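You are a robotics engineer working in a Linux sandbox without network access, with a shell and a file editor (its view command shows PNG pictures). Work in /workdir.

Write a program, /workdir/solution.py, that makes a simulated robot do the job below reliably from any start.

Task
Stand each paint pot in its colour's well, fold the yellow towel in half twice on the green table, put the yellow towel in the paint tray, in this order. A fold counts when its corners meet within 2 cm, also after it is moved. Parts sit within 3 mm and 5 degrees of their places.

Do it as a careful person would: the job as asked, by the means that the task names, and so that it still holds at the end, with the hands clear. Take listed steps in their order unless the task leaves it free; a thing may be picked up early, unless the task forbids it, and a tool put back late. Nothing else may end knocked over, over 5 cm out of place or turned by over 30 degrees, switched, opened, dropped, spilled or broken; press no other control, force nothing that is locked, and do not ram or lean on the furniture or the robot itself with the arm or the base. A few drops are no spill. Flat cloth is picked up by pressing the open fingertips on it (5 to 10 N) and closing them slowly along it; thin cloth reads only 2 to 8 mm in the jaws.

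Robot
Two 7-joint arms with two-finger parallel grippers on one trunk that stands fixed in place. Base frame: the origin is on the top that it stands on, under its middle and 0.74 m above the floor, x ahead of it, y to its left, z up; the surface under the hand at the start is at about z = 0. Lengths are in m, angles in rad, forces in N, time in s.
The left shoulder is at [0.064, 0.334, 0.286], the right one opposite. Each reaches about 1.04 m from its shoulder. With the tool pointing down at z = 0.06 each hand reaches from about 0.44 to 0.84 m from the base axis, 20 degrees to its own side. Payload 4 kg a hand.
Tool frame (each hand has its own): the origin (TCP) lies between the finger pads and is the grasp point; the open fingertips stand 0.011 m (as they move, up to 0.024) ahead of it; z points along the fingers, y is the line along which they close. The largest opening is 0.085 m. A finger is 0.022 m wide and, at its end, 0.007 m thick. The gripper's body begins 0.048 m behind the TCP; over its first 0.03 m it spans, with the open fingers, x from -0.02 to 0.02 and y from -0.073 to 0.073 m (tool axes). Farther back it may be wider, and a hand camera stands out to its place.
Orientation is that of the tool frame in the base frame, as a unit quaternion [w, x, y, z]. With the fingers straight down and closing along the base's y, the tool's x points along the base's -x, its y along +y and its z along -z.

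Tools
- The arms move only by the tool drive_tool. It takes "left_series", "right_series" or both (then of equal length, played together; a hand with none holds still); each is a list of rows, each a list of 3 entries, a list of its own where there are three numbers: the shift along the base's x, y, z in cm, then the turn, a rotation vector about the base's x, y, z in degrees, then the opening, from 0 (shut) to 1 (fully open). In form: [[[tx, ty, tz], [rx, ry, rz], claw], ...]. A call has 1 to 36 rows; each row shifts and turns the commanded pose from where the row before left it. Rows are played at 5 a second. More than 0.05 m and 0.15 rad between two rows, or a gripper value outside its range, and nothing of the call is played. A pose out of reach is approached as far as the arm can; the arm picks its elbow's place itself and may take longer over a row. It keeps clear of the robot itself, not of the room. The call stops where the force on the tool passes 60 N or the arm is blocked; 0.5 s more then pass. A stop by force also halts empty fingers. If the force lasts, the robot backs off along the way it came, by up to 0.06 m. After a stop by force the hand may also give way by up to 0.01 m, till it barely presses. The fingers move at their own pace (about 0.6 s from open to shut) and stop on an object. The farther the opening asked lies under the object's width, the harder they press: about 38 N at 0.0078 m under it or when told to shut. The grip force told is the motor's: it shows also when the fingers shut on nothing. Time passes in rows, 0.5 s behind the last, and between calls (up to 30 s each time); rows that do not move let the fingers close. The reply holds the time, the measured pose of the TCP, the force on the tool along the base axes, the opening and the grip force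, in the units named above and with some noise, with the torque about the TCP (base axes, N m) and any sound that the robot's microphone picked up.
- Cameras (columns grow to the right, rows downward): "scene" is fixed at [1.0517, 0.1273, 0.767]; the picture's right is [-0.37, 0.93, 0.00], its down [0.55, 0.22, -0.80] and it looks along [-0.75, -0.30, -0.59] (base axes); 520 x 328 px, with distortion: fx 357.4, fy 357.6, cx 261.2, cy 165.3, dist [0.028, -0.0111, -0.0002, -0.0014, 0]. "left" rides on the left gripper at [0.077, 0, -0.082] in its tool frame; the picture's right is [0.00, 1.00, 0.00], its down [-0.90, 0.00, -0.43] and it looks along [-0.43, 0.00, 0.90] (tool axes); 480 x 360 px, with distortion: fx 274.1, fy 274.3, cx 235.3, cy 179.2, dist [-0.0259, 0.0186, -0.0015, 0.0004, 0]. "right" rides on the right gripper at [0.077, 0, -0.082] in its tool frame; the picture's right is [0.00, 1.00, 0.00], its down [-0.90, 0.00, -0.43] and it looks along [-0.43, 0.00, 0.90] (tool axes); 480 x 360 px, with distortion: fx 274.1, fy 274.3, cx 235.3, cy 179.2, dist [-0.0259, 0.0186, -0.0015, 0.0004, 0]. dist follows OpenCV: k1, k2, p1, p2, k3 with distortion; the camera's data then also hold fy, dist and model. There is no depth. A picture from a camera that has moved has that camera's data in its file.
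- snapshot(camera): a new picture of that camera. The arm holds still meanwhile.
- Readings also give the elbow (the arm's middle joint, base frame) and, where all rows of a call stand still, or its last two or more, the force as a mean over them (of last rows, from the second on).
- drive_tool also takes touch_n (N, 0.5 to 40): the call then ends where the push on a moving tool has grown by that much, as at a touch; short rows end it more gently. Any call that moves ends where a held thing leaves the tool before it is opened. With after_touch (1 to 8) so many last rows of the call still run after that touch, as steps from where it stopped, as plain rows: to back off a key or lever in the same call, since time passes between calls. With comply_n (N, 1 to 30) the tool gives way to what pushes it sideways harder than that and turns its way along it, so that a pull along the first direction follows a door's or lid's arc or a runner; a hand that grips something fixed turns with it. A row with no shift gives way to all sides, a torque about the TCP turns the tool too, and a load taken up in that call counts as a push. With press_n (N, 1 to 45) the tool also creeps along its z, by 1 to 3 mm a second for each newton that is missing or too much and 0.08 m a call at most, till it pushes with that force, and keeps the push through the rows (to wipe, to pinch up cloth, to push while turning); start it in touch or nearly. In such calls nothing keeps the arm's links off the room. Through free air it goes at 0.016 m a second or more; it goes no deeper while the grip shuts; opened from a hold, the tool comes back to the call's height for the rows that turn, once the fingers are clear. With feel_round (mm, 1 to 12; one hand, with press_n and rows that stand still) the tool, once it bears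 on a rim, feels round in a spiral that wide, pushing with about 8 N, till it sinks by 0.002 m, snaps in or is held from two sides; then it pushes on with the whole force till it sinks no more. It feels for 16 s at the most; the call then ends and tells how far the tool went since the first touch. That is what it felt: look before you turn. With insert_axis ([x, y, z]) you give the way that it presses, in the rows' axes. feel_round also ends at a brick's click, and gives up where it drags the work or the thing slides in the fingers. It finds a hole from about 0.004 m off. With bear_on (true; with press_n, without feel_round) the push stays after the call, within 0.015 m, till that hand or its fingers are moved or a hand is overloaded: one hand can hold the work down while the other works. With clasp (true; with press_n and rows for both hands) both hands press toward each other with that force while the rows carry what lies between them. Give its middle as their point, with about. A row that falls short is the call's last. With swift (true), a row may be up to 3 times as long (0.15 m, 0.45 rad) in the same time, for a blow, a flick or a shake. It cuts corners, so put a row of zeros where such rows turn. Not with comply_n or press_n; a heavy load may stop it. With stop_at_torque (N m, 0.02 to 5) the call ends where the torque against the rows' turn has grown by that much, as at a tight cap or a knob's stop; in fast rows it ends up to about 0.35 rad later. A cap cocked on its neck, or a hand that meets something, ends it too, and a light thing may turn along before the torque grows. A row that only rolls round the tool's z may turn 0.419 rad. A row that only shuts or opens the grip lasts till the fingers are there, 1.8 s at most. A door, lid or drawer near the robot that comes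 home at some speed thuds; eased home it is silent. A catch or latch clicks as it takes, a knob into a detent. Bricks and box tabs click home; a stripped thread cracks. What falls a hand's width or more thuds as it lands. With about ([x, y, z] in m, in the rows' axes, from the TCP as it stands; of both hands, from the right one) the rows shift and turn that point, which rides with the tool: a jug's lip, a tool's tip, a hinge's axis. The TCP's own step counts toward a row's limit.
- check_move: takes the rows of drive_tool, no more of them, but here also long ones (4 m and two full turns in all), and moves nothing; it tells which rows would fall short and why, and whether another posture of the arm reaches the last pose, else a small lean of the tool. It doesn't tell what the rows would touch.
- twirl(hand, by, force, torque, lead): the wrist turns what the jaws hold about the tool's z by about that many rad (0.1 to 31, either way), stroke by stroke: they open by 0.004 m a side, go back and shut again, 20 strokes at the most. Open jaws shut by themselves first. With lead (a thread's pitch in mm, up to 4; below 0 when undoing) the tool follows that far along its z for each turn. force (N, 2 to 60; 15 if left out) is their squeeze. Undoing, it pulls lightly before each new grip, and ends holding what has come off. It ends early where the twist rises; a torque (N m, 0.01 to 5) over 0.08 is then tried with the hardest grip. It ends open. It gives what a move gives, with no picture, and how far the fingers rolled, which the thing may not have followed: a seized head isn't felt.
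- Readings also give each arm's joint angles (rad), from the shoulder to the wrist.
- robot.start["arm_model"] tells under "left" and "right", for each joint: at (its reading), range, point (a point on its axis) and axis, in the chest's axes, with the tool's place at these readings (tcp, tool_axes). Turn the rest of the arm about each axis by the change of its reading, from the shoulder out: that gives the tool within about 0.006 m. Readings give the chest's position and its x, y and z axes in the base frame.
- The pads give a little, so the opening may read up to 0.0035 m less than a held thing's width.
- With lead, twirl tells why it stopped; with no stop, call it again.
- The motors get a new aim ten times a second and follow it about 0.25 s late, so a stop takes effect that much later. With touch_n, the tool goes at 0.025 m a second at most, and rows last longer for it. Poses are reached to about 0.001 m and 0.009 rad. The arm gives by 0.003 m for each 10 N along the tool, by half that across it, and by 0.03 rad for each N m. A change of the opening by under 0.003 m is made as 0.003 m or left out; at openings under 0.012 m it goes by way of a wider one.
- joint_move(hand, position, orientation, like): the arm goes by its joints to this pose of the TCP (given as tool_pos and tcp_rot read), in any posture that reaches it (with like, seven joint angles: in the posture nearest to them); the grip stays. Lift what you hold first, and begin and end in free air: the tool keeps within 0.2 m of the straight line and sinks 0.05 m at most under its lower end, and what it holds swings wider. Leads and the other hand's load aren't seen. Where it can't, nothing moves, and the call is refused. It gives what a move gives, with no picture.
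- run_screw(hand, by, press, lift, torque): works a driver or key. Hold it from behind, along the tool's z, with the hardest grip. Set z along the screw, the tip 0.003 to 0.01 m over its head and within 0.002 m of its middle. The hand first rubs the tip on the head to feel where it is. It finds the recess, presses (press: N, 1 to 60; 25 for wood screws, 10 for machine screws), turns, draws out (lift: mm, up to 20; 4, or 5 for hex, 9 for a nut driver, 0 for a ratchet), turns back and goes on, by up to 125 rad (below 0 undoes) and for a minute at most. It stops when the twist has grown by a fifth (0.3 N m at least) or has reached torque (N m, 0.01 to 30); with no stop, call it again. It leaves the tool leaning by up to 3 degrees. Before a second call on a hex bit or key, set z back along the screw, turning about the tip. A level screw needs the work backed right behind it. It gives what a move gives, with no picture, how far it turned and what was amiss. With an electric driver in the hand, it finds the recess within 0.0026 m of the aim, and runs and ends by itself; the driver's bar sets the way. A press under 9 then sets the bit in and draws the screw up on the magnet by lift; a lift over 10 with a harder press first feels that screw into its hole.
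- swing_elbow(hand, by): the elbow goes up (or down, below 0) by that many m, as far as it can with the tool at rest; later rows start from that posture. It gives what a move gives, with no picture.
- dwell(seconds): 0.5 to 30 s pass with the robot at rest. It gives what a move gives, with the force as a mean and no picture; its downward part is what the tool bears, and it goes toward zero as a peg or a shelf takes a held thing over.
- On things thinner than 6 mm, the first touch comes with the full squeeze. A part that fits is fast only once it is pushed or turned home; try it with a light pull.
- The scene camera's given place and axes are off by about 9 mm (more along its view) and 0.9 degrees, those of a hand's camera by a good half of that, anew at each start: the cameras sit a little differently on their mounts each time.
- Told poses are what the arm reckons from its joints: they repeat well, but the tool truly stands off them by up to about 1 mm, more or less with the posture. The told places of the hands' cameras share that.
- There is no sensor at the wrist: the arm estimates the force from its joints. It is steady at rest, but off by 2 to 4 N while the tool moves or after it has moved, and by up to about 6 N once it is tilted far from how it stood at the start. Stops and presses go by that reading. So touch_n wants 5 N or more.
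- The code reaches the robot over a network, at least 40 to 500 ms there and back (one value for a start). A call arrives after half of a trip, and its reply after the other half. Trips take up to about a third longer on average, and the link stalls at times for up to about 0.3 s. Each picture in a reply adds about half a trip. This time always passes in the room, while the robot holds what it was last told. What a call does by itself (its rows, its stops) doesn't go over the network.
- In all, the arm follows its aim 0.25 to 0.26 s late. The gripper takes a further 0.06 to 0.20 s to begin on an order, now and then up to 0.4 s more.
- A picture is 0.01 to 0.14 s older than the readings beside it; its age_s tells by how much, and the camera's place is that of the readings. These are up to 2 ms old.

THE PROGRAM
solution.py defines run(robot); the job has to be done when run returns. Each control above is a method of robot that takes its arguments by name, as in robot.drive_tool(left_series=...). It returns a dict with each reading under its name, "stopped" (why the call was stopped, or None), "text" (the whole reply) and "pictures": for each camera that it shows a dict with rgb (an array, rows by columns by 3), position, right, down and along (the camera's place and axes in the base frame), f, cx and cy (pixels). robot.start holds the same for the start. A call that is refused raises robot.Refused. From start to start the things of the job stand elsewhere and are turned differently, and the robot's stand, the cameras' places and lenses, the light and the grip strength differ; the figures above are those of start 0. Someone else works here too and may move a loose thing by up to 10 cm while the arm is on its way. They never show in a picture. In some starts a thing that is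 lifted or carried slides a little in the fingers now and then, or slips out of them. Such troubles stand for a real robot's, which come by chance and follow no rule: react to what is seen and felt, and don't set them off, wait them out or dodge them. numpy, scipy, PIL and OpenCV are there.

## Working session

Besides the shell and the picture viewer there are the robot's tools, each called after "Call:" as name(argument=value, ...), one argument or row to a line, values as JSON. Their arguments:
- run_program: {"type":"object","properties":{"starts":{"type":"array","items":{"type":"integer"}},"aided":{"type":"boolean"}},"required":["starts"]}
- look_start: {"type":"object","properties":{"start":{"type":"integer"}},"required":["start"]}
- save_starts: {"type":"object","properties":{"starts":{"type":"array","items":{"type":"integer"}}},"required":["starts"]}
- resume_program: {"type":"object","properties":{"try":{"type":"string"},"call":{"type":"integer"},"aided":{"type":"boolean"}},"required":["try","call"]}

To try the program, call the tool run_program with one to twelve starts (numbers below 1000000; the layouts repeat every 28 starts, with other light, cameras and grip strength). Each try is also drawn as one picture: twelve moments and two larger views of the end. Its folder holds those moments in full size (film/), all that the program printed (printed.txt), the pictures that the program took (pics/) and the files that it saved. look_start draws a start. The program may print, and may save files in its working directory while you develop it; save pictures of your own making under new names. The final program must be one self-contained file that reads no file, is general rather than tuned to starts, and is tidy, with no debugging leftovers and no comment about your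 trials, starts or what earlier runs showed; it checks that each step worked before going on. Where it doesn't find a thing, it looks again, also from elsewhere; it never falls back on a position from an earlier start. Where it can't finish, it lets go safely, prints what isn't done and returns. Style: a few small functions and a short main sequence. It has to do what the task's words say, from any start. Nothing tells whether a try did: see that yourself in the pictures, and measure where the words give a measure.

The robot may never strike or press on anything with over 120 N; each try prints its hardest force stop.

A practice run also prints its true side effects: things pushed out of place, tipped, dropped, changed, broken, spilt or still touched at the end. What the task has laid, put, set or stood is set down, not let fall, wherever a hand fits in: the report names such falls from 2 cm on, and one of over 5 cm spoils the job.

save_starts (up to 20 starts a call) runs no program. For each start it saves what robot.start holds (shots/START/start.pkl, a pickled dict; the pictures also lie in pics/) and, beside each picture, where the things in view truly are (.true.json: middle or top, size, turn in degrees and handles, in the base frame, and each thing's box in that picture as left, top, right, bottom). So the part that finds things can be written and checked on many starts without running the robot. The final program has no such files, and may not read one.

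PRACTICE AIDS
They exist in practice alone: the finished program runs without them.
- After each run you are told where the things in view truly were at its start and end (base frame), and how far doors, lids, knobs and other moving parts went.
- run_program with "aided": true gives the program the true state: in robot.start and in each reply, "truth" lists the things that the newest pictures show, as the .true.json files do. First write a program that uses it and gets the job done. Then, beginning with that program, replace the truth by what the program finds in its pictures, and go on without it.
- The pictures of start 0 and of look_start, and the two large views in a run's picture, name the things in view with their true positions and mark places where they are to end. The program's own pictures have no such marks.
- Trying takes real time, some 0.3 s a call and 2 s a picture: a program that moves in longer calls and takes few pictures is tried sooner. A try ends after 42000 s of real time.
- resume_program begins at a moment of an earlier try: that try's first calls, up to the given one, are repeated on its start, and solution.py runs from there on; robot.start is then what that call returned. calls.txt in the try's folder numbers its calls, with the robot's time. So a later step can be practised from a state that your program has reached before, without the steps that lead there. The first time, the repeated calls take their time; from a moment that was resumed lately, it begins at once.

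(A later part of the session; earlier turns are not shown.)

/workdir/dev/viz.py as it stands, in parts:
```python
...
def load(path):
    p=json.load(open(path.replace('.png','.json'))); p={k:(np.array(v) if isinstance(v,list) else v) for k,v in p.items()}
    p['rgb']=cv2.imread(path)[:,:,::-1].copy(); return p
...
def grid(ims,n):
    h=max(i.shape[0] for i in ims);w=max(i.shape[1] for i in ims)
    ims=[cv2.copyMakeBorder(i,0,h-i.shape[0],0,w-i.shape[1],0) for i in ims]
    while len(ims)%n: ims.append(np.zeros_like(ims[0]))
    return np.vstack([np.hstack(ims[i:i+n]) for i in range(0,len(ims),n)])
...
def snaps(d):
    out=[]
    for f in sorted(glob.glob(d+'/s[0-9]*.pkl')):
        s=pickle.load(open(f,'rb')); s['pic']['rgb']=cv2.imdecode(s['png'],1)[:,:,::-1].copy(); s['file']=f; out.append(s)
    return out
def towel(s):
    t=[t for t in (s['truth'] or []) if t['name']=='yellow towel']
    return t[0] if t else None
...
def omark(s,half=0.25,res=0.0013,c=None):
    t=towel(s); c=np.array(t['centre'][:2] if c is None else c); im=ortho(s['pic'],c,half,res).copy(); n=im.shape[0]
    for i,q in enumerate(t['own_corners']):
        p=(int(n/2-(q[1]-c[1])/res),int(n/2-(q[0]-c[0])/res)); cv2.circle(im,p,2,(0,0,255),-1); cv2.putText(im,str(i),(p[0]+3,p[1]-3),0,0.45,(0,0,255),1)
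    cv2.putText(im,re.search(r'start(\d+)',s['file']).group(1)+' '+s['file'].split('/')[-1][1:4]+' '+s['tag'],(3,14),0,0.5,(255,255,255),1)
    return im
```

```bash
cd /workdir; cat dev/exp7.py; cat dev/devlog.py
```

```text
SIDE={'left':1,'right':-1}
ORDER=[15,43,71,1,29,2,30,24,52,57,9,37]
V=ORDER.index(START) if START in ORDER else 0
class Slip(Exception): pass
def snap(robot,c,tag=''):
    robot.tag=tag
    return robot.snapshot(camera=c)['pictures'][c]
def project(p,X):
    c=(X-p['position'])@np.array([p['right'],p['down'],p['along']]).T; n=c[...,:2]/np.maximum(c[...,2:],1e-3); r=(n**2).sum(-1,keepdims=True)
    return n*(1+p['dist'][0]*r+p['dist'][1]*r*r)*[p['f'],p['fy']]+[p['cx'],p['cy']]
def outline(pic,arms,tray):
    g=np.mgrid[-0.34:0.34:0.002,-0.59:0.59:0.002].transpose(1,2,0); xy=arms.table.world(g)
    uv=project(pic,np.concatenate([xy,np.full(xy.shape[:2]+(1,),0.004)],-1)).astype(np.float32)
    im=np.log(cv2.remap(pic['rgb'],uv[...,0],uv[...,1],cv2.INTER_LINEAR).astype(float)+8); seen=(uv[...,0]>0)&(uv[...,0]<479)&(uv[...,1]>0)&(uv[...,1]<300)
    rg=im[...,0]-im[...,1]; gb=im[...,1]-im[...,2]; green=seen&(rg<-0.12); r0,b0=np.median(rg[green]),np.median(gb[green])
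    ok=seen&(tray.depth(xy)<-0.012)&(rg-r0>0.2); yellow=ndimage.binary_opening(ok&(gb-b0>0.3),iterations=1)
    m=ok&ndimage.binary_dilation(yellow,iterations=8)&(yellow|(im[...,0]>np.median(im[...,0][green])))
    lab,n=ndimage.label(m)
    if n==0: raise GiveUp('no towel')
    m=ndimage.binary_fill_holes(lab==1+np.argmax(np.bincount(lab.ravel())[1:]))
    return xy[m]
def settle(robot,arms,hands=HANDS):
    for h in hands:
        plan=posture(h,arms.pose(h))[0]; el=np.array(arms.reading[h+'_elbow'])
        if distance(plan,el)>0.07:
            try: arms.reading.update(robot.swing_elbow(hand=h,by=float(max(plan[2]-el[2],0.01)))); log('swing',h,el,plan,arms.reading[h+'_elbow'],arms.reading['clock'],robot.last['text'][:150])
            except robot.Refused as e: log('swing refused',h,el,plan,str(e)[:200])
def view_pose(arms,hand,xy,height,yaws=range(0,360,15)):
    best=None
    for tilt in (12,0,-10):
      for yaw in yaws:
        R=tool_axes(pose_at([0,0],0,yaw,tilt)); cam=R@[0.077,0,-0.082]; look=R@np.array([-np.sin(np.radians(16)),0,np.cos(np.radians(16))])
        c=np.r_[xy,0]-look*height/-look[2]
        pose=np.r_[c-cam,yaw,tilt,0]
        r=arms.room(hand,pose)[0]
        cost=abs(arms.unwound(hand,pose)[3]-arms.pose(hand)[3])/90+(12-tilt)/6
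        if r>0.004 and (best is None or cost<best[0]): best=(cost,pose)
    return None if best is None else best[1]
def look(robot,arms,hand,xy,height,tag,yaws=(0,180,15,-15,165,195)):
    p=view_pose(arms,hand,xy,height,np.array(yaws)+arms.table.yaw)
    if p is None: p=view_pose(arms,hand,xy,height)
    if p is not None: log('look',arms.travel(hand,p,opening=1.0))
    pic=snap(robot,hand,tag); c=robot.show(tag)
    if c is None or c[:,2].min()<-0.5: raise GiveUp('lost')
    return c,pic
def tip_pose(xy,z,y,t,opening=0):
    return with_tips_at(pose_at(xy,z+0.011*abs(np.sin(np.radians(t))),y,t),opening)
def grasp_poses(arms,hand,xy,yaw,opening,free=0,other=False,tilts=(0,-10,10,-17,17,-24,24,-31,-38),camera=None):
    out=[]
    for dy in np.arange(-free,free+1,10):
        for y in (yaw+dy,yaw+dy+180):
            for t in tilts:
                pose=tip_pose(xy,0.001,y,t,opening)
                ps=[at_height(pose,z) for z in (pose[2],0.07,0.125)]
                r=arms.room(hand,np.array(ps),opening,other=other).min()
                cost=abs(t)+abs(dy)*0.4+abs(wrap(y-arms.bearing(hand,pose)-180))*0.08
                if camera is not None and direction(y)@camera>0.1: cost+=30
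                if r>0.004: out.append((cost,pose))
    return sorted(out,key=lambda a:a[0])
def pinch(robot,arms,hand,pose,opening,press=7,above=0.012):
    for attempt in range(3):
        stop=arms.travel(hand,at_height(pose,pose[2]+above),opening=opening,lowest=0.11); log('pinch',hand,pose,'op',opening,stop)
        if stop: raise Slip('no way')
        arms.move(hand,at_height(pose,pose[2]-0.016),step=0.01,touch_n=6)
        n=int(round(opening/0.11)); ops=np.r_[[opening]*4,np.linspace(opening,0,n+1)[1:],0]
        p=arms.pose(hand); path=np.array([p]*len(ops)); path[:,:3]-=(finger_length(ops)-finger_length(opening))[:,None]*tool_axes(p)[:,2]
        arms.play({hand:path},{hand:ops},press_n=press); g=arms.gap(hand); log('GAP',hand,round(opening,2),g); snap(robot,hand,'pinched')
        if g>0.0013: return g
        opening=min(opening+0.12,1); arms.grip({hand:opening}); arms.move(hand,at_height(arms.pose(hand),0.05))
    raise Slip('empty')
def release(arms,hands,mode,opening=0.45,sweep=(0,0)):
    if mode=='press':
        for h in hands:
            p=arms.pose(h); arms.move(h,at_height(p,0.012),step=0.008,touch_n=6)
            ops=np.r_[0,0,0,np.linspace(0,opening,6)[1:]]; p=arms.pose(h); path=np.array([p]*len(ops)); path[:,:3]-=(finger_length(ops)-TIP)[:,None]*tool_axes(p)[:,2]
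            arms.play({h:path},{h:ops},press_n=5)
    else: arms.grip({h:opening for h in hands})
    d=np.r_[sweep,0,0,0,0]
    arms.play(arms.straight({h:[arms.pose(h)+d+[0,0,0.002,0,0,0],at_height(arms.pose(h)+d,0.13)] for h in hands},0.03))
def both(arms,stops,step=0.04,**kw):
    paths=arms.straight(stops,step); r=arms.pair_room(paths)
    if r<0: log('TIGHT',r)
    if r<-0.02: raise Slip('tight')
    stop=arms.play(paths,**kw)
    if stop and ('touch_n' not in kw or 'held' in stop): raise Slip(stop)
    return stop
def pinch_pair(robot,arms,spec):
    cands={h:grasp_poses(arms,h,*spec[h][:4],camera=spec[h][4])[:40] for h in HANDS}
    pairs=sorted([(a[0]+b[0],a[1],b[1]) for a in cands['left'] for b in cands['right']],key=lambda a:a[0])
    for cost,a,b in pairs:
        if arms.room('right',np.array([b,at_height(b,0.12)]),0.45,other=a).min()>0.012: break
    else: raise GiveUp('no pair')
    for h,p in (('left',a),('right',b)):
        if h=='left' and arms.room(h,np.array([p,at_height(p,0.12)])).min()<0.02: arms.rest('right')
        pinch(robot,arms,h,p,spec[h][2])
def hang_and_drag(robot,arms,edge,high=0.28,path=((-0.02,0.29),(0.05,0.25),(0.05,0.11),(-0.01,0.04),(-0.13,0.04),(-0.19,0.05),(-0.285,0.02)),least=0.0):
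    tips={h:arms.tips(h) for h in HANDS}; turn=wrap(edge.yaw+90-heading(tips['left']-tips['right']))
    half=distance(*tips.values())/2-0.005
    for dl,dr in ((0,0),(0,30),(0,-30),(30,0),(-30,0),(30,30),(-30,-30),(30,-30),(-30,30),(60,0),(0,60),(-60,0),(0,-60)):
        yaws={'left':arms.pose('left')[3]+turn+dl,'right':arms.pose('right')[3]+turn+dr}
        at=lambda u,z,half:{h:arms.leaning(h,np.r_[edge.world([u,SIDE[h]*half]),z],yaws[h]) for h in HANDS}
        if min(arms.pair_room({h:p[None] for h,p in at(u,z,w).items()}) for u,z,w in((-0.12,high,half),path[1]+(0.17,),path[-1]+(0.17,)))<0: continue
        paths=arms.pair_route(at(-0.12,high,half))
        if paths: break
    else: raise Slip('no lift')
    stop=arms.play(paths); log('lift',dl,dr,stop)
    if stop: raise Slip(stop)
    settle(robot,arms)
    for k in range(3):
        stop=both(arms,{h:[p] for h,p in at(-0.12,high,0.245).items()},0.003,touch_n=8)
        f=(np.array(arms.reading['right_force'][:2])-arms.reading['left_force'][:2])@edge.axes[1]/2
        log('stretch',distance(arms.tips('left'),arms.tips('right')),f)
        if f>2.5 or not stop: break
    half=distance(arms.tips('left'),arms.tips('right'))/2-0.003; log('WIDTH',round(2*half,3)); snap(robot,'scene','hang'); robot.show('hang')
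    if not stop: raise Slip('no tension')
    way=[at(u,z,half) for u,z in path]
    if 2*half>0.385: way[-1]=at(-0.25,0.02,half)
    both(arms,{h:[w[h] for w in way] for h in HANDS})
    return 2*half
def recover(robot,arms,edge):
    stops={}
    for h in HANDS:
        if arms.opening[h]==0:
            v=np.clip(edge.local(arms.tips(h))[1],*sorted((SIDE[h]*0.12,SIDE[h]*0.18))); z=arms.tips(h)[2]; y=arms.pose(h)[3]
            stops[h]=[arms.leaning(h,np.r_[edge.world([u,v]),zz],y) for u,zz in((-0.08,max(z,0.1)),(-0.26,0.04))]
    for k in range(2):
        if stops and not arms.play(arms.straight(stops)): break
    if stops: release(arms,list(stops),'air')
def clear_pots(robot,arms,tray,edge):
    h='right'; P={n:b[0,:2] for n,b in arms.things.items()}
    for name in [n for n,p in P.items() if edge.local(p)[0]>-0.345 and abs(edge.local(p)[1])<0.29]:
        xy=P[name]; spots=[edge.world([u,v]) for v in(-0.36,-0.41) for u in(-0.05,-0.11,-0.17,-0.23,-0.29)]
        spot=max(spots,key=lambda s:min(0.075,min(distance(s,p) for p in P.values()))+min(0,arms.room(h,pose_at(s,0.05,180),ignore=list(P))[0]))
        for k in range(2):
            G=[pose_at(xy,0.05,y,t) for t in(0,-10,-20,-30) for y in range(0,360,15)]; r=arms.room(h,np.array(G),0.62,ignore=[name])
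            g=G[np.argmax(np.minimum(r,0.006)-[abs(g[4])*1e-5+abs(g[3]-180)*1e-6 for g in G])]
            arms.travel(h,at_height(g,0.085),opening=0.62,lowest=0.1); snap(robot,'scene'); t=robot.thing(name)
            if t is None or distance(t['centre'][:2],xy)<0.005: break
            xy=np.array(t['centre'][:2])
        arms.move(h,g,step=0.02); arms.grip({h:0.3}); del arms.things[name]; P[name]=spot
        arms.travel(h,pose_at(spot,0.0505,180,g[4]),lowest=0.12); arms.grip({h:0.6}); arms.move(h,at_height(arms.pose(h),0.11))
    arms.things={}
def run(robot):
    try: run1(Spy(robot))
    except GiveUp as e: log('GIVEUP',e); print(e)
def spread(c): return round(max(distance(a,b) for a in c for b in c),4)
def corner_spec(c,k,opening=0.45,inset=0.024):
    a,b=unit((c[(k+1)%4]-c[k])[:2]),unit((c[(k-1)%4]-c[k])[:2]); m=unit(a+b)
    return (c[k][:2]+inset*1.41*m,heading(m),opening,20,-m)
def run1(robot):
    arms=Arms(robot); tray=true_world(arms,robot.truth)
    B=tray.middle[1]>0.45; edge=Rectangle(tray.world([0.205,-0.47 if B else -0.43]),tray.yaw,[0,0]); eye='left' if tray.middle[1]>0.25 else 'right'
    clear_pots(robot,arms,tray,edge); arms.rest(other_hand(eye)); settle(robot,arms)
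    def see(tag,xy=None,height=0.42):
        if distance(arms.pose(other_hand(eye))[:2],edge.world([-0.15,0]))<0.42: arms.rest(other_hand(eye))
        c,pic=look(robot,arms,eye,edge.world([-0.15,0]) if xy is None else xy,height,tag); return c,outline(pic,arms,tray)
    c,pts=see('heap',np.array([t for t in robot.start['truth'] if 'towel' in t['name']][0]['centre'][:2]),0.38)
    def ends(pts):
        hull=cv2.convexHull(pts.astype(np.float32))[:,0].astype(float); d=distance(hull[:,None],hull[None]); i,j=np.unravel_index(d.argmax(),d.shape); spec={}
        for h,p in zip(HANDS,sorted((hull[i],hull[j]),key=lambda p:-edge.local(p)[1])):
            m=unit(pts[distance(pts,p)<0.06].mean(0)-p); spec[h]=(p+0.034*m,heading(m),0.5,90,-m); log('END',h,p,distance(c[:,:2],p).round(3))
        return spec
    def is_flat(c):
        far=np.argsort(edge.local(c)[:,0])[2:]; return distance(*c[far])>0.378 and distance(*c[far])<0.41 and robot.thing('yellow towel')['lies_open']>0.78
    def flatten(c,pts):
        for attempt in range(4):
            try:
                far=sorted(np.argsort(edge.local(c)[:,0])[2:],key=lambda k:-edge.local(c[k])[1])
                if robot.thing('yellow towel')['lies_open']>0.7: spec={h:corner_spec(c,k) for h,k in zip(HANDS,far)}
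                else: spec=ends(pts)
                pinch_pair(robot,arms,spec); w=hang_and_drag(robot,arms,edge)
                if w>0.385:
                    h=['right','left'][V%2]; release(arms,[h],'air')
                    c,pic=look(robot,arms,h,edge.world([-0.1,SIDE[h]*0.08]),0.3,'triangle',range(0,360,15))
                    free=np.argsort(edge.local(c)[:,0])[2:]; k=max(free,key=lambda k:distance(c[k],arms.tips(other_hand(h))))
                    pts=outline(pic,arms,tray); m=unit(pts[distance(pts,c[k][:2])<0.06].mean(0)-c[k][:2]); log('APEX',k,m)
                    G=grasp_poses(arms,h,c[k][:2]+0.034*m,heading(m),0.45,20,other=None)
                    if not G: raise Slip('no apex')
                    pinch(robot,arms,h,G[0][1],0.45); w=hang_and_drag(robot,arms,edge)
                release(arms,HANDS,'air')
            except Slip as e: log('SLIP',e); recover(robot,arms,edge)
            c,pts=see('flat')
            if is_flat(c): return c,pts
        raise GiveUp('not flat')
    def fold1(c):
        far=sorted(np.argsort(edge.local(c)[:,0])[2:],key=lambda k:-edge.local(c[k])[1]); spec={}; a=[0.02,0.035][V%2]; op=[0.5,0.65][V//2%2]
        for i,h in enumerate(HANDS):
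            el=unit((c[far[1-i]]-c[far[i]])[:2]); es=left_of(el)*-SIDE[h]; b=0.15+min(0,c[far[i]][2])
            spec[h]=(c[far[i]][:2]+a*el+b*es,heading(es)+90,op,0,-el)
        pinch_pair(robot,arms,spec)
        hang_and_drag(robot,arms,edge,0.17,((-0.02,0.17),(0.035,0.15),(0.035,0.08),(-0.01,0.035),(-0.13,0.025),(-0.19,0.015)))
        snap(robot,'scene','fold held'); robot.show('fold held'); mode=['air','air','press'][V%3]; release(arms,HANDS,mode,0.4,edge.axes[0]*(-0.03 if V%3==0 else 0))
        c,pts=see('fold1',edge.world([-0.11,0]),0.36); err=max(distance(c[3-k],c[k]) for k in(0,1))
        log('FOLD1',a,op,mode,V%3,'err',round(err,4),[(c[3-k]-c[k]).round(3).tolist() for k in (0,1)],'len',distance(c[0],c[1]).round(3),'top',robot.thing('yellow towel')['top_z'])
        return c,pts,err
    def box(pts):
        (x,y),(w,h),a=cv2.minAreaRect(pts.astype(np.float32)); return Rectangle([x,y],a,[w/2,h/2]) if w>h else Rectangle([x,y],a+90,[h/2,w/2])
    def go(*way,step=0.04): return both(arms,{eye:[arms.leaning(eye,np.r_[xy,z],y) for xy,z,y in way]},step)
    def lay(start,d,ridge,length=0.3,floor=0.0,mode='air',sweep=0.03):
        p=arms.pose(eye); y0=heading(d)+(90 if ridge=='across' else 0)
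        y=min((y0,y0+180),key=lambda y:abs(wrap(y-arms.bearing(eye,p)-180))+0.5*abs(wrap(y-p[3])))
        go((arms.tips(eye)[:2],0.235,p[3]),(start,0.235,y)); snap(robot,'scene','lifted'); robot.show('lifted')
        go((start+0.07*d,0.17+floor,y),(start+(length-0.04)*d,0.03+floor,y),(start+length*d,0.02+floor,y),step=0.03)
        snap(robot,'scene','laid held'); robot.show('laid held'); release(arms,[eye],mode,0.4,sweep*d)
    for round_ in range(3):
        c,pts=flatten(c,pts)
        try:
            c,pts,err=fold1(c)
            if err<0.045: break
        except Slip as e: log('SLIP',e); recover(robot,arms,edge); c,pts=see('flat')
    else: raise GiveUp('fold1')
    try:
        r=box(pts); op=[0.55,0.75][V%2]; log('BOX',r.middle,r.yaw,2*r.half,(c.mean(0)[:2]-r.middle)@r.axes.T)
        s=r.world([((c.mean(0)[:2]-r.middle)@r.axes[0]),0]); g=pinch(robot,arms,eye,grasp_poses(arms,eye,s,r.yaw+90,op,other=None)[0][1],op,above=0.03)
        d=-edge.axes[1]; mode=['air','press'][V//2%2]; lay(edge.world([-0.11,0.14]),d,'across',0.33,mode=mode,sweep=0.03*(mode=='air'))
        c,pts=see('fold2',edge.world([-0.11,-0.09]),0.3)
        log('FOLD2',op,mode,g,'spread',spread(c),(c-c.mean(0)).round(3).tolist(),'top',robot.thing('yellow towel')['top_z'],2*box(pts).half)
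        styles=['scoop','top','open','lengthwise']
        for trial in range(3):
            style=styles[(V+trial*(1+V//4))%4]; r=box(pts); to_open=r.axes[0]*np.sign(r.local(c.mean(0))[0]); crease=r.middle-r.half[0]*to_open; before=spread(c)
            xy,ridge,op={'scoop':(crease+0.014*to_open,'across',0.62),'top':(crease+0.035*to_open,'across',0.55),'open':(r.middle+(r.half[0]-0.035)*to_open,'across',0.55),'lengthwise':(crease+0.02*to_open,'along',0.55)}[style]
            g=pinch(robot,arms,eye,grasp_poses(arms,eye,xy,r.yaw+(90 if ridge=='across' else 0),op,other=None)[0][1],op,above=0.035)
            mode=['air','press'][(V//2+trial)%2]
            if trial<2: lay(edge.world([-0.11,0.14]),d,ridge,0.29,mode=mode,sweep=0.03*(mode=='air' and ridge=='across')); c,pts=see('carry',edge.world([-0.11,-0.06]),0.3)
            else: lay(tray.world([0.175,0.025]),-tray.axes[0],ridge,0.28,0.005,mode,0.02*(mode=='air' and ridge=='across')); c,pic=look(robot,arms,eye,tray.world([0,0.025]),0.3,'tray')
            log('CARRY',trial,style,mode,g,'spread',before,'->',spread(c),(c-c.mean(0)).round(3).tolist(),'top',robot.thing('yellow towel')['top_z'])
    except Slip as e: log('SLIP',e); recover(robot,arms,edge)

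# ---------------------------------------------------------------- DEV ONLY
import os, time, pickle, re, traceback
np.set_printoptions(precision=4,suppress=True,linewidth=200)
_T0=time.time()
try: START=int(re.search(r'start(\d+)',os.getcwd()).group(1))
except Exception: START=-1
def log(*a):
    with open('log.txt','a') as f: print(*a,file=f)
class Spy:
    """logs every call and keeps pictures with the truth"""
    def __init__(s,robot):
        s._r=robot; s.start=robot.start; s.Refused=robot.Refused; s.truth=robot.start.get('truth'); s.n=0; s.last=dict(robot.start); s.tag=''
    def __getattr__(s,name):
        def call(**kw):
            rep=getattr(s._r,name)(**kw); s.n+=1
            if rep.get('truth'): s.truth=rep['truth']
            s.last.update({k:v for k,v in rep.items() if k not in('pictures','truth')})
            if name=='snapshot':
                p=rep['pictures'][kw['camera']]
                pickle.dump(dict(pic={k:v for k,v in p.items() if k!='rgb'},png=cv2.imencode('.png',p['rgb'][:,:,::-1])[1],truth=rep.get('truth'),reading={k:v for k,v in s.last.items() if k not in ('pictures','truth','arm_model')},camera=kw['camera'],tag=s.tag),open('s%03d_%s.pkl'%(s.n,kw['camera']),'wb'))
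                log('[%d] snap'%s.n,kw['camera'],s.tag)
            elif name=='drive_tool':
                for h in HANDS:
                    if h+'_series' in kw:
                        log('[%d] t=%.1f r=%.0f'%(s.n,rep['clock'],time.time()-_T0),h[0].upper(),len(kw[h+'_series']),{k:v for k,v in kw.items() if 'series' not in k} or '',rep[h+'_tool_pos'],'F',rep[h+'_force'],'gap',rep[h+'_finger_gap'],'q',np.round(rep[h+'_joint angles'],1).tolist(),(rep['stopped'] or '')[:110],[str(v)[:120] for k,v in rep.items() if 'reach' in k or 'sound' in k or 'micro' in k] or '')
            return rep
        return call
    def thing(s,name):
        t=[t for t in s.truth if t['name']==name and 'centre' in t]
        return t[0] if t else None
    def show(s,label=''):
        t=s.thing('yellow towel')
        if t is None: log('TOWEL not in view'); return None
        c=np.array(t['own_corners'])
        log('TOWEL',label,c.tolist(),'open',t['lies_open'],'top',t['top_z'],'sides',np.round([np.linalg.norm(c[i]-c[(i+1)%4]) for i in range(4)],3),'diag',np.round([np.linalg.norm(c[0]-c[2]),np.linalg.norm(c[1]-c[3])],3),{k:v for k,v in t.items() if k not in('name','own_corners','lies_open','top_z','box','corners')})
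        return c
def true_world(arms,truth):
    tr=[t for t in truth if t['name']=='paint tray' and 'centre' in t][0]
    tray=Rectangle(tr['centre'][:2],tr['yaw']-90,[0.175,0.136])
    arms.table=Rectangle(tray.world([-0.135,-0.31]),tray.yaw,[0.34,0.59])
    for t in truth:
        if 'pot' in t['name']: arms.things[t['name']]=balls_along(t['centre'][:2]+[0.012],t['centre'][:2]+[0.033],2,0.02)
    return tray
```

```bash
cd /workdir; cat dev/viz.py; ls runs; ls runs/012_start30 | head -80; cat runs/012_start30/printed.txt | head; python3 -c "
import json
print(json.dumps([t for t in json.load(open('shots/0/pics/000_scene.true.json')) if 'towel' in t['name']],indent=0)[:1500])"
```

```text
import numpy as np, cv2, json, pickle
def load(path):
    p=json.load(open(path.replace('.png','.json'))); p={k:(np.array(v) if isinstance(v,list) else v) for k,v in p.items()}
    p['rgb']=cv2.imread(path)[:,:,::-1].copy(); return p
def proj(p,X):
    X=np.asarray(X,float).reshape(-1,3)
    R=np.array([p['right'],p['down'],p['along']]); c=(X-p['position'])@R.T
    K=np.array([[p['f'],0,p['cx']],[0,p['fy'],p['cy']],[0,0,1]])
    return cv2.projectPoints(c,np.zeros(3),np.zeros(3),K,p['dist'])[0].reshape(-1,2)
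def ray(p,uv):
    K=np.array([[p['f'],0,p['cx']],[0,p['fy'],p['cy']],[0,0,1]])
    n=cv2.undistortPoints(np.array(uv,float).reshape(-1,1,2),K,p['dist']).reshape(-1,2)
    return np.c_[n,np.ones(len(n))]@np.array([p['right'],p['down'],p['along']])
def tri(obs):
    A=np.zeros((3,3));b=np.zeros(3)
    for p,uv in obs:
        d=ray(p,uv)[0];d/=np.linalg.norm(d);M=np.eye(3)-np.outer(d,d);A+=M;b+=M@p['position']
    return np.linalg.solve(A,b)
def grid(ims,n):
    h=max(i.shape[0] for i in ims);w=max(i.shape[1] for i in ims)
    ims=[cv2.copyMakeBorder(i,0,h-i.shape[0],0,w-i.shape[1],0) for i in ims]
    while len(ims)%n: ims.append(np.zeros_like(ims[0]))
    return np.vstack([np.hstack(ims[i:i+n]) for i in range(0,len(ims),n)])
import glob,re
def snaps(d):
    out=[]
    for f in sorted(glob.glob(d+'/s[0-9]*.pkl')):
        s=pickle.load(open(f,'rb')); s['pic']['rgb']=cv2.imdecode(s['png'],1)[:,:,::-1].copy(); s['file']=f; out.append(s)
    return out
def towel(s):
    t=[t for t in (s['truth'] or []) if t['name']=='yellow towel']
    return t[0] if t else None
def marked(s,zoom=None,size=(384,288),mark=True):
    im=s['pic']['rgb'][:,:,::-1].copy(); t=towel(s)
    o=np.zeros(2);k=1.0
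    if zoom and t is not None:
        c=proj(s['pic'],t['centre'])[0]; d=np.linalg.norm(np.array(t['centre'])-s['pic']['position']); w=zoom*s['pic']['f']/d
        k=size[0]/w; o=c-np.array(size)/2/k
    else: k=size[0]/im.shape[1]
    im=cv2.warpAffine(im,np.array([[k,0,-o[0]*k],[0,k,-o[1]*k]]),size,flags=cv2.INTER_CUBIC)
    if t is not None and mark:
        for i,uv in enumerate(proj(s['pic'],t['own_corners'])):
            if np.abs(uv).max()<5000: cv2.putText(im,str(i),tuple(np.int32((uv-o)*k+[-4,4])),0,0.45,(0,0,255),1)
    cv2.putText(im,re.search(r'start(\d+)',s['file']).group(1)+' '+s['file'].split('/')[-1][1:4]+' '+s['tag'],(3,14),0,0.5,(255,255,255),1)
    return im
def ortho(pic,c,half=0.25,res=0.001,z=0.0):
    """top view, robot at the bottom (up=+x, left=+y)"""
    n=int(2*half/res); g=(np.arange(n)-n/2+0.5)*res
    X=np.stack([c[0]-g[:,None]+0*g[None],c[1]-g[None]+0*g[:,None],np.full((n,n),z)],-1)
    uv=proj(pic,X).reshape(n,n,2).astype(np.float32)
    return cv2.remap(pic['rgb'][:,:,::-1],uv[...,0],uv[...,1],cv2.INTER_CUBIC)
def omark(s,half=0.25,res=0.0013,c=None):
    t=towel(s); c=np.array(t['centre'][:2] if c is None else c); im=ortho(s['pic'],c,half,res).copy(); n=im.shape[0]
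    for i,q in enumerate(t['own_corners']):
        p=(int(n/2-(q[1]-c[1])/res),int(n/2-(q[0]-c[0])/res)); cv2.circle(im,p,2,(0,0,255),-1); cv2.putText(im,str(i),(p[0]+3,p[1]-3),0,0.45,(0,0,255),1)
    cv2.putText(im,re.search(r'start(\d+)',s['file']).group(1)+' '+s['file'].split('/')[-1][1:4]+' '+s['tag'],(3,14),0,0.5,(255,255,255),1)
    return im
003_start12
004_start0
005_start15
005_start19
005_start24
005_start3
006_start1
006_start15
006_start17
006_start21
006_start23
006_start24
006_start3
006_start9
007_start127
007_start15
007_start155
007_start183
007_start211
007_start239
007_start267
007_start295
007_start323
007_start43
007_start71
007_start99
008_start127
008_start15
008_start155
008_start183
008_start211
008_start239
008_start267
008_start295
008_start323
008_start43
008_start71
008_start99
009_start127
009_start15
009_start155
009_start183
009_start211
009_start239
009_start267
009_start295
009_start323
009_start43
009_start71
009_start99
010_start15
011_start43
012_start1
012_start15
012_start2
012_start24
012_start29
012_start30
012_start37
012_start43
012_start52
012_start57
012_start71
012_start9
calls.txt
film
film.png
log.txt
pics
printed.txt
s002_scene.pkl
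s009_scene.pkl
s016_scene.pkl
s023_scene.pkl
s033_left.pkl
s037_left.pkl
s041_right.pkl
s044_scene.pkl
s050_left.pkl
s054_left.pkl
s060_left.pkl
s064_right.pkl
s072_left.pkl
s076_left.pkl
s082_left.pkl
s086_right.pkl
s089_scene.pkl
s095_left.pkl
s099_left.pkl
s103_right.pkl
s106_scene.pkl
s111_right.pkl
s115_right.pkl
s118_scene.pkl
s124_left.pkl
s128_left.pkl
s132_right.pkl
s136_scene.pkl
s138_scene.pkl
s143_left.pkl
s147_left.pkl
s149_scene.pkl
s151_scene.pkl
s156_left.pkl
s160_left.pkl
solution.pyTraceback (most recent call last):
  File "<string>", line 3, in <module>
    print(json.dumps([t for t in json.load(open('shots/0/pics/000_scene.true.json')) if 'towel' in t['name']],indent=0)[:1500])
                                                                                                   ~^^^^^^^^
TypeError: string indices must be integers, not 'str'
```

```bash
cd /workdir; cat > /tmp/a.py <<'E'
import sys; sys.path.insert(0,'dev')
from viz import *
ims=[]
for d in sorted(glob.glob('runs/012_*')):
    S=[s for s in snaps(d) if s['tag']=='heap']
    if S:
        ims.append(omark(S[0],0.22,0.0011)); t=towel(S[0]); print(d,t['lies_open'],t['top_z'],np.round(t['own_corners'],3)[:,2], round(np.linalg.norm(np.array(t['own_corners'][0])-t['own_corners'][2]),3))
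print(t)
cv2.imwrite('dev/viz/heaps.png',grid(ims,4))
E
python3 /tmp/a.py
```

```text
runs/012_start1 0.26 0.07 [0.001 0.001 0.001 0.001] 0.244
runs/012_start15 0.29 0.072 [0.001 0.001 0.001 0.001] 0.262
runs/012_start2 0.25 0.07 [0.001 0.001 0.001 0.001] 0.259
runs/012_start24 0.24 0.062 [0.001 0.001 0.001 0.003] 0.246
runs/012_start29 0.26 0.07 [0.001 0.001 0.001 0.001] 0.244
runs/012_start30 0.25 0.07 [0.001 0.001 0.001 0.001] 0.259
runs/012_start37 0.22 0.081 [0.001 0.001 0.001 0.001] 0.245
runs/012_start43 0.29 0.072 [0.001 0.001 0.001 0.001] 0.262
runs/012_start52 0.24 0.062 [0.001 0.001 0.001 0.003] 0.246
runs/012_start57 0.26 0.07 [0.001 0.001 0.001 0.001] 0.244
runs/012_start71 0.29 0.072 [0.001 0.001 0.001 0.001] 0.262
runs/012_start9 0.22 0.081 [0.001 0.001 0.001 0.001] 0.245
{'name': 'yellow towel', 'centre': [0.204, -0.199, 0.022], 'corners': [[0.269, -0.133, 0.004], [0.162, -0.08, 0.001], [0.122, -0.242, 0.008], [0.237, -0.316, 0.001]], 'top_z': 0.081, 'own_corners': [[0.194, -0.337, 0.001], [0.252, -0.198, 0.001], [0.155, -0.095, 0.001], [0.127, -0.241, 0.001]], 'lies_open': 0.22}
```

View /workdir/dev/viz/heaps.png

```text
The path /workdir/dev/viz/heaps.png does not exist. Please provide a valid path.
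```

```bash
cd /workdir; ls dev/viz | head -50; ls -la dev/viz | head -5; python3 - <<'E'
import sys; sys.path.insert(0,'dev')
import viz; print(viz.__file__)
E
ls -ld dev/viz; ls pics
```

```text
/workdir/dev/viz.pyls: cannot access 'dev/viz': No such file or directory
ls: cannot access 'dev/viz': No such file or directory
ls: cannot access 'dev/viz': No such file or directory
```

```bash
cd /workdir; sed -i 's#dev/viz/#viz/#' /tmp/a.py; python3 /tmp/a.py >/dev/null; ls viz | head -60
```

```text
a.png
b.png
hands.png
heaps.png
r9a.png
r9b.png
scenes0.png
scenes1.png
scenes2.png
scenes3.png
```

View /workdir/viz/heaps.png

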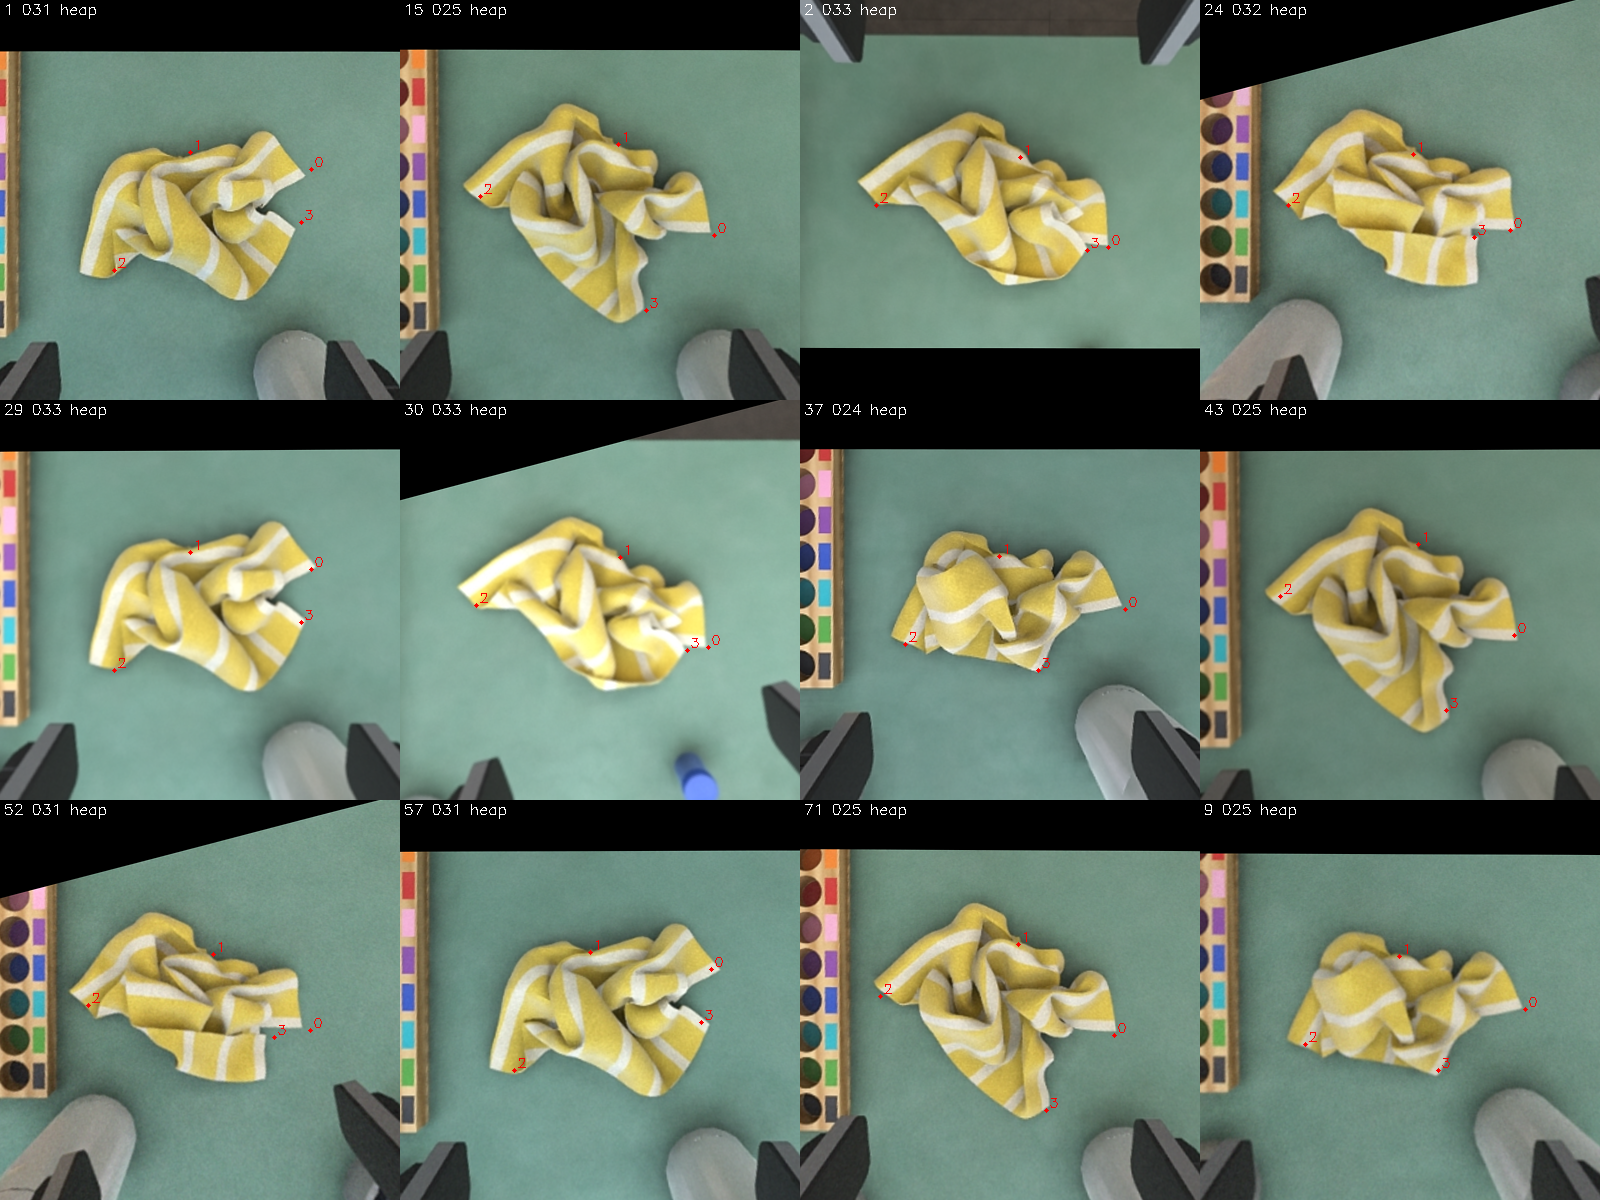

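```bash
cd /workdir
python3 - <<'E'
import json,pickle,numpy as np
for s in range(28):
    st=pickle.load(open(f'shots/{s}/start.pkl','rb'))
    T={}
    for c in ('scene','left','right'):
        j=json.load(open(f'shots/{s}/pics/000_{c}.true.json'))
        j=j['things'] if isinstance(j,dict) and 'things' in j else j
        if isinstance(j,dict): j=[v for v in j.values() if isinstance(v,list)][0]
        for t in j:
            if 'centre' in t: T[t['name']]=t
    tr=T['paint tray']; yaw=np.radians(tr['yaw']-90); A=np.array([[np.cos(yaw),np.sin(yaw)],[-np.sin(yaw),np.cos(yaw)]])
    loc=lambda p:(np.array(p[:2])-tr['centre'][:2])@A.T
    B=tr['centre'][1]>0.45; v0=-0.47 if B else -0.40
    P=[loc(t['centre'])-[0.205,v0] for n,t in T.items() if 'pot' in n]
    n=sum(p[0]>-0.36 and abs(p[1])<0.27 for p in P)
    print(s,np.round(tr['centre'][:2],2),round(tr['yaw']-90),'pots',len(P),'in zone',n,'towel',np.round(loc(T['yellow towel']['centre'])-[0.205,v0],2), T['yellow towel']['centre'][:2])
E
cat dev/fake.py dev/fake7.py
```

```text
0 [0.29 0.11] 0 pots 9 in zone 5 towel [-0.23  0.12] [0.258, -0.171]
1 [0.29 0.11] 0 pots 9 in zone 3 towel [-0.25  0.07] [0.243, -0.219]
2 [0.29 0.51] 0 pots 9 in zone 5 towel [-0.17  0.09] [0.322, 0.134]
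3 [0.29 0.11] 0 pots 9 in zone 4 towel [-0.26  0.12] [0.228, -0.175]
4 [0.29 0.11] 0 pots 9 in zone 5 towel [-0.28  0.09] [0.206, -0.203]
5 [0.29 0.11] 0 pots 9 in zone 4 towel [-0.21  0.06] [0.283, -0.225]
6 [0.56 0.3 ] -45 pots 9 in zone 5 towel [-0.18  0.07] [0.351, 0.049]
7 [0.29 0.11] 0 pots 9 in zone 5 towel [-0.23  0.03] [0.258, -0.259]
8 [0.29 0.51] 0 pots 9 in zone 4 towel [-0.17  0.09] [0.325, 0.135]
9 [0.29 0.11] 0 pots 9 in zone 3 towel [-0.29  0.09] [0.204, -0.199]
10 [0.29 0.11] 0 pots 9 in zone 4 towel [-0.22  0.02] [0.272, -0.275]
11 [0.29 0.16] 0 pots 9 in zone 6 towel [-0.2   0.07] [0.287, -0.172]
12 [0.56 0.37] -45 pots 9 in zone 4 towel [-0.27  0.06] [0.276, 0.181]
13 [0.29 0.16] 0 pots 9 in zone 4 towel [-0.28  0.09] [0.207, -0.152]
14 [0.29 0.11] 0 pots 9 in zone 4 towel [-0.18 -0.01] [0.306, -0.305]
15 [0.29 0.11] 0 pots 9 in zone 3 towel [-0.24  0.09] [0.251, -0.197]
16 [0.29 0.11] 0 pots 9 in zone 5 towel [-0.23  0.06] [0.261, -0.227]
17 [0.29 0.11] 0 pots 9 in zone 5 towel [-0.27  0.1 ] [0.217, -0.186]
18 [0.29 0.51] 0 pots 9 in zone 6 towel [-0.18  0.08] [0.307, 0.124]
19 [0.29 0.51] 0 pots 9 in zone 6 towel [-0.26  0.18] [0.236, 0.218]
20 [0.29 0.11] 0 pots 9 in zone 5 towel [-0.28  0.08] [0.212, -0.212]
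21 [0.29 0.51] 0 pots 9 in zone 7 towel [-0.23  0.16] [0.262, 0.204]
22 [0.29 0.11] 0 pots 9 in zone 4 towel [-0.28  0.04] [0.213, -0.246]
23 [0.29 0.51] 0 pots 9 in zone 5 towel [-0.26  0.08] [0.232, 0.125]
24 [0.29 0.51] 0 pots 9 in zone 3 towel [-0.28  0.18] [0.215, 0.22]
25 [0.29 0.11] 0 pots 9 in zone 4 towel [-0.17  0.01] [0.323, -0.284]
26 [0.29 0.11] 0 pots 9 in zone 4 towel [-0.23  0.04] [0.264, -0.255]
27 [0.29 0.11] 0 pots 9 in zone 2 towel [-0.25  0.05] [0.245, -0.243]
"""kinematic stand-in for the robot: catches crashes and illegal rows before a real run"""
import sys,pickle,json,numpy as np,os,importlib.util
from scipy.spatial.transform import Rotation as Rot
class Fake:
    class Refused(Exception): pass
    def __init__(s,n,mod):
        s.m=mod; s.start=pickle.load(open(f'/workdir/shots/{n}/start.pkl','rb')); s.truth=json.load(open(f'/workdir/shots/{n}/pics/000_scene.true.json'))['things']
        s.start['truth']=s.truth; s.r={k:v for k,v in s.start.items() if k not in('pictures','arm_model')}; s.rows=0
    def drive_tool(s,**kw):
        for h in ('left','right'):
            if h+'_series' not in kw: continue
            rows=kw[h+'_series']; assert 1<=len(rows)<=36; s.r['clock']+=len(rows)*0.2/len([k for k in kw if 'series' in k])
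            p=np.array(s.r[h+'_tool_pos']);w,x,y,z=s.r[h+'_tcp_rot'];R=Rot.from_quat([x,y,z,w])
            for t,r,g in rows:
                assert np.linalg.norm(t)<=5 and np.linalg.norm(np.radians(r))<=0.15 and 0<=g<=1,(t,r,g)
                p=p+np.array(t)/100;R=Rot.from_rotvec(r,degrees=True)*R
            p[2]=max(p[2],0.024)
            x,y,z,w=R.as_quat();s.r[h+'_tool_pos']=p.round(4).tolist();s.r[h+'_tcp_rot']=[w,x,y,z];s.r[h+'_finger_gap']=max(g*0.085,0.0024)
            yaw,tilt,roll=Rot.from_matrix(R.as_matrix()*[-1,1,-1]).as_euler('ZYX',degrees=True);pose=np.r_[p,yaw,tilt,roll]
            q=list(s.r[h+'_joint angles']);q[6]=np.radians(s.m.wrap(yaw-s.m.Arms.bearing(h,pose)-180))*(1 if h=='right' else -1);s.r[h+'_joint angles']=q
            s.r[h+'_elbow']=s.m.posture(h,pose)[0].tolist()
        s.r['clock']+=0.7
        return dict(s.r,pictures={})
    def snapshot(s,camera): return dict(stopped=None,pictures=s.start['pictures'],truth=s.truth)
    def dwell(s,seconds): return dict(s.r,pictures={})
if __name__=='__main__':
    for n in sys.argv[1:]:
        d=f'/tmp/fake_start{n}'; os.system(f'rm -rf {d}; mkdir -p {d}'); os.chdir(d)
        spec=importlib.util.spec_from_file_location('sol','/workdir/solution.py');mod=importlib.util.module_from_spec(spec);spec.loader.exec_module(mod)
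        f=Fake(int(n)%28,mod); mod.run(f); print(n,'clock',f.r['clock'])
import sys; sys.path.insert(0,'/workdir/dev')
from fake import *
class F7(Fake):
    k=0
    def snapshot(s,camera):
        t=[t for t in s.truth if t['name']=='yellow towel'][0]; tag=s.m._tag(); E=s.edge
        W=lambda L:[list(E.world(p))+[0] for p in L]
        if tag=='triangle': t['own_corners']=W([[-0.25,-0.25],[-0.02,0.07],[-0.25,0.25],[-0.02,-0.07]]); s.poly=W([[-0.25,-0.25],[-0.02,-0.07],[-0.02,0.07],[-0.25,0.25]])
        if tag=='flat': t['own_corners']=W([[-0.01,-0.2],[-0.01,0.2],[-0.31,0.2],[-0.31,-0.2]]); t['lies_open']=0.9; s.poly=t['own_corners']
        if tag=='fold1': t['own_corners']=W([[-0.04,-0.2],[-0.04,0.2],[-0.04,0.2],[-0.04,-0.2]]); s.poly=W([[-0.04,-0.2],[-0.04,0.2],[-0.19,0.2],[-0.19,-0.2]])
        if tag=='fold2': t['own_corners']=W([[-0.04,0.0]]*4); s.poly=W([[-0.04,-0.2],[-0.04,0.],[-0.19,0.],[-0.19,-0.2]])
        if tag=='heap': s.poly=t['corners']
        return dict(stopped=None,pictures=s.start['pictures'],truth=s.truth)
    def swing_elbow(s,**k): return dict(s.r,text='')
    def drive_tool(s,**kw):
        if kw.get('touch_n')==8:
            s.k+=1; v=np.array(s.r['left_tool_pos'])-s.r['right_tool_pos']; d=np.linalg.norm(v); w=0.44 if s.k==1 else 0.35; st=(v/d*(w-d)*50/4)
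            r=Fake.drive_tool(s,left_series=[[st.tolist(),[0,0,0],0]]*4,right_series=[[(-st).tolist(),[0,0,0],0]]*4); return dict(r,stopped='touch',left_force=-8*v/d,right_force=8*v/d)
        return dict(Fake.drive_tool(s,**kw),stopped=None)
for n in sys.argv[1:]:
    d=f'/tmp/fake_start{n}'; os.system(f'rm -rf {d}; mkdir -p {d}'); os.chdir(d)
    spec=importlib.util.spec_from_file_location('sol','/workdir/solution.py');mod=importlib.util.module_from_spec(spec);spec.loader.exec_module(mod)
    f=F7(int(n)%28,mod); spy=mod.Spy(f); mod._tag=lambda:spy.tag
    tray=mod.true_world(mod.Arms(f),f.truth); f.edge=mod.Rectangle(tray.world([0.205,-0.47 if tray.middle[1]>0.45 else -0.43]),tray.yaw,[0,0])
    def outline(pic,arms,tray):
        import cv2
        g=np.mgrid[-0.3:1:0.004,-0.8:0.8:0.004].reshape(2,-1).T; P=cv2.convexHull(np.float32(f.poly)[:,:2].copy())[:,0]
        cr=np.array([(b-a)[0]*(g-a)[:,1]-(b-a)[1]*(g-a)[:,0] for a,b in zip(P,np.roll(P,1,0))]); return g[(cr>=0).all(0)|(cr<=0).all(0)]
    mod.outline=outline
    try: mod.run1(spy)
    except mod.GiveUp as e: print('giveup',e)
    print(n,'clock',f.r['clock'],flush=True); os.system('grep -E "TIGHT|SLIP|no clear" log.txt; grep -c -E "FOLD|CARRY" log.txt')
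```

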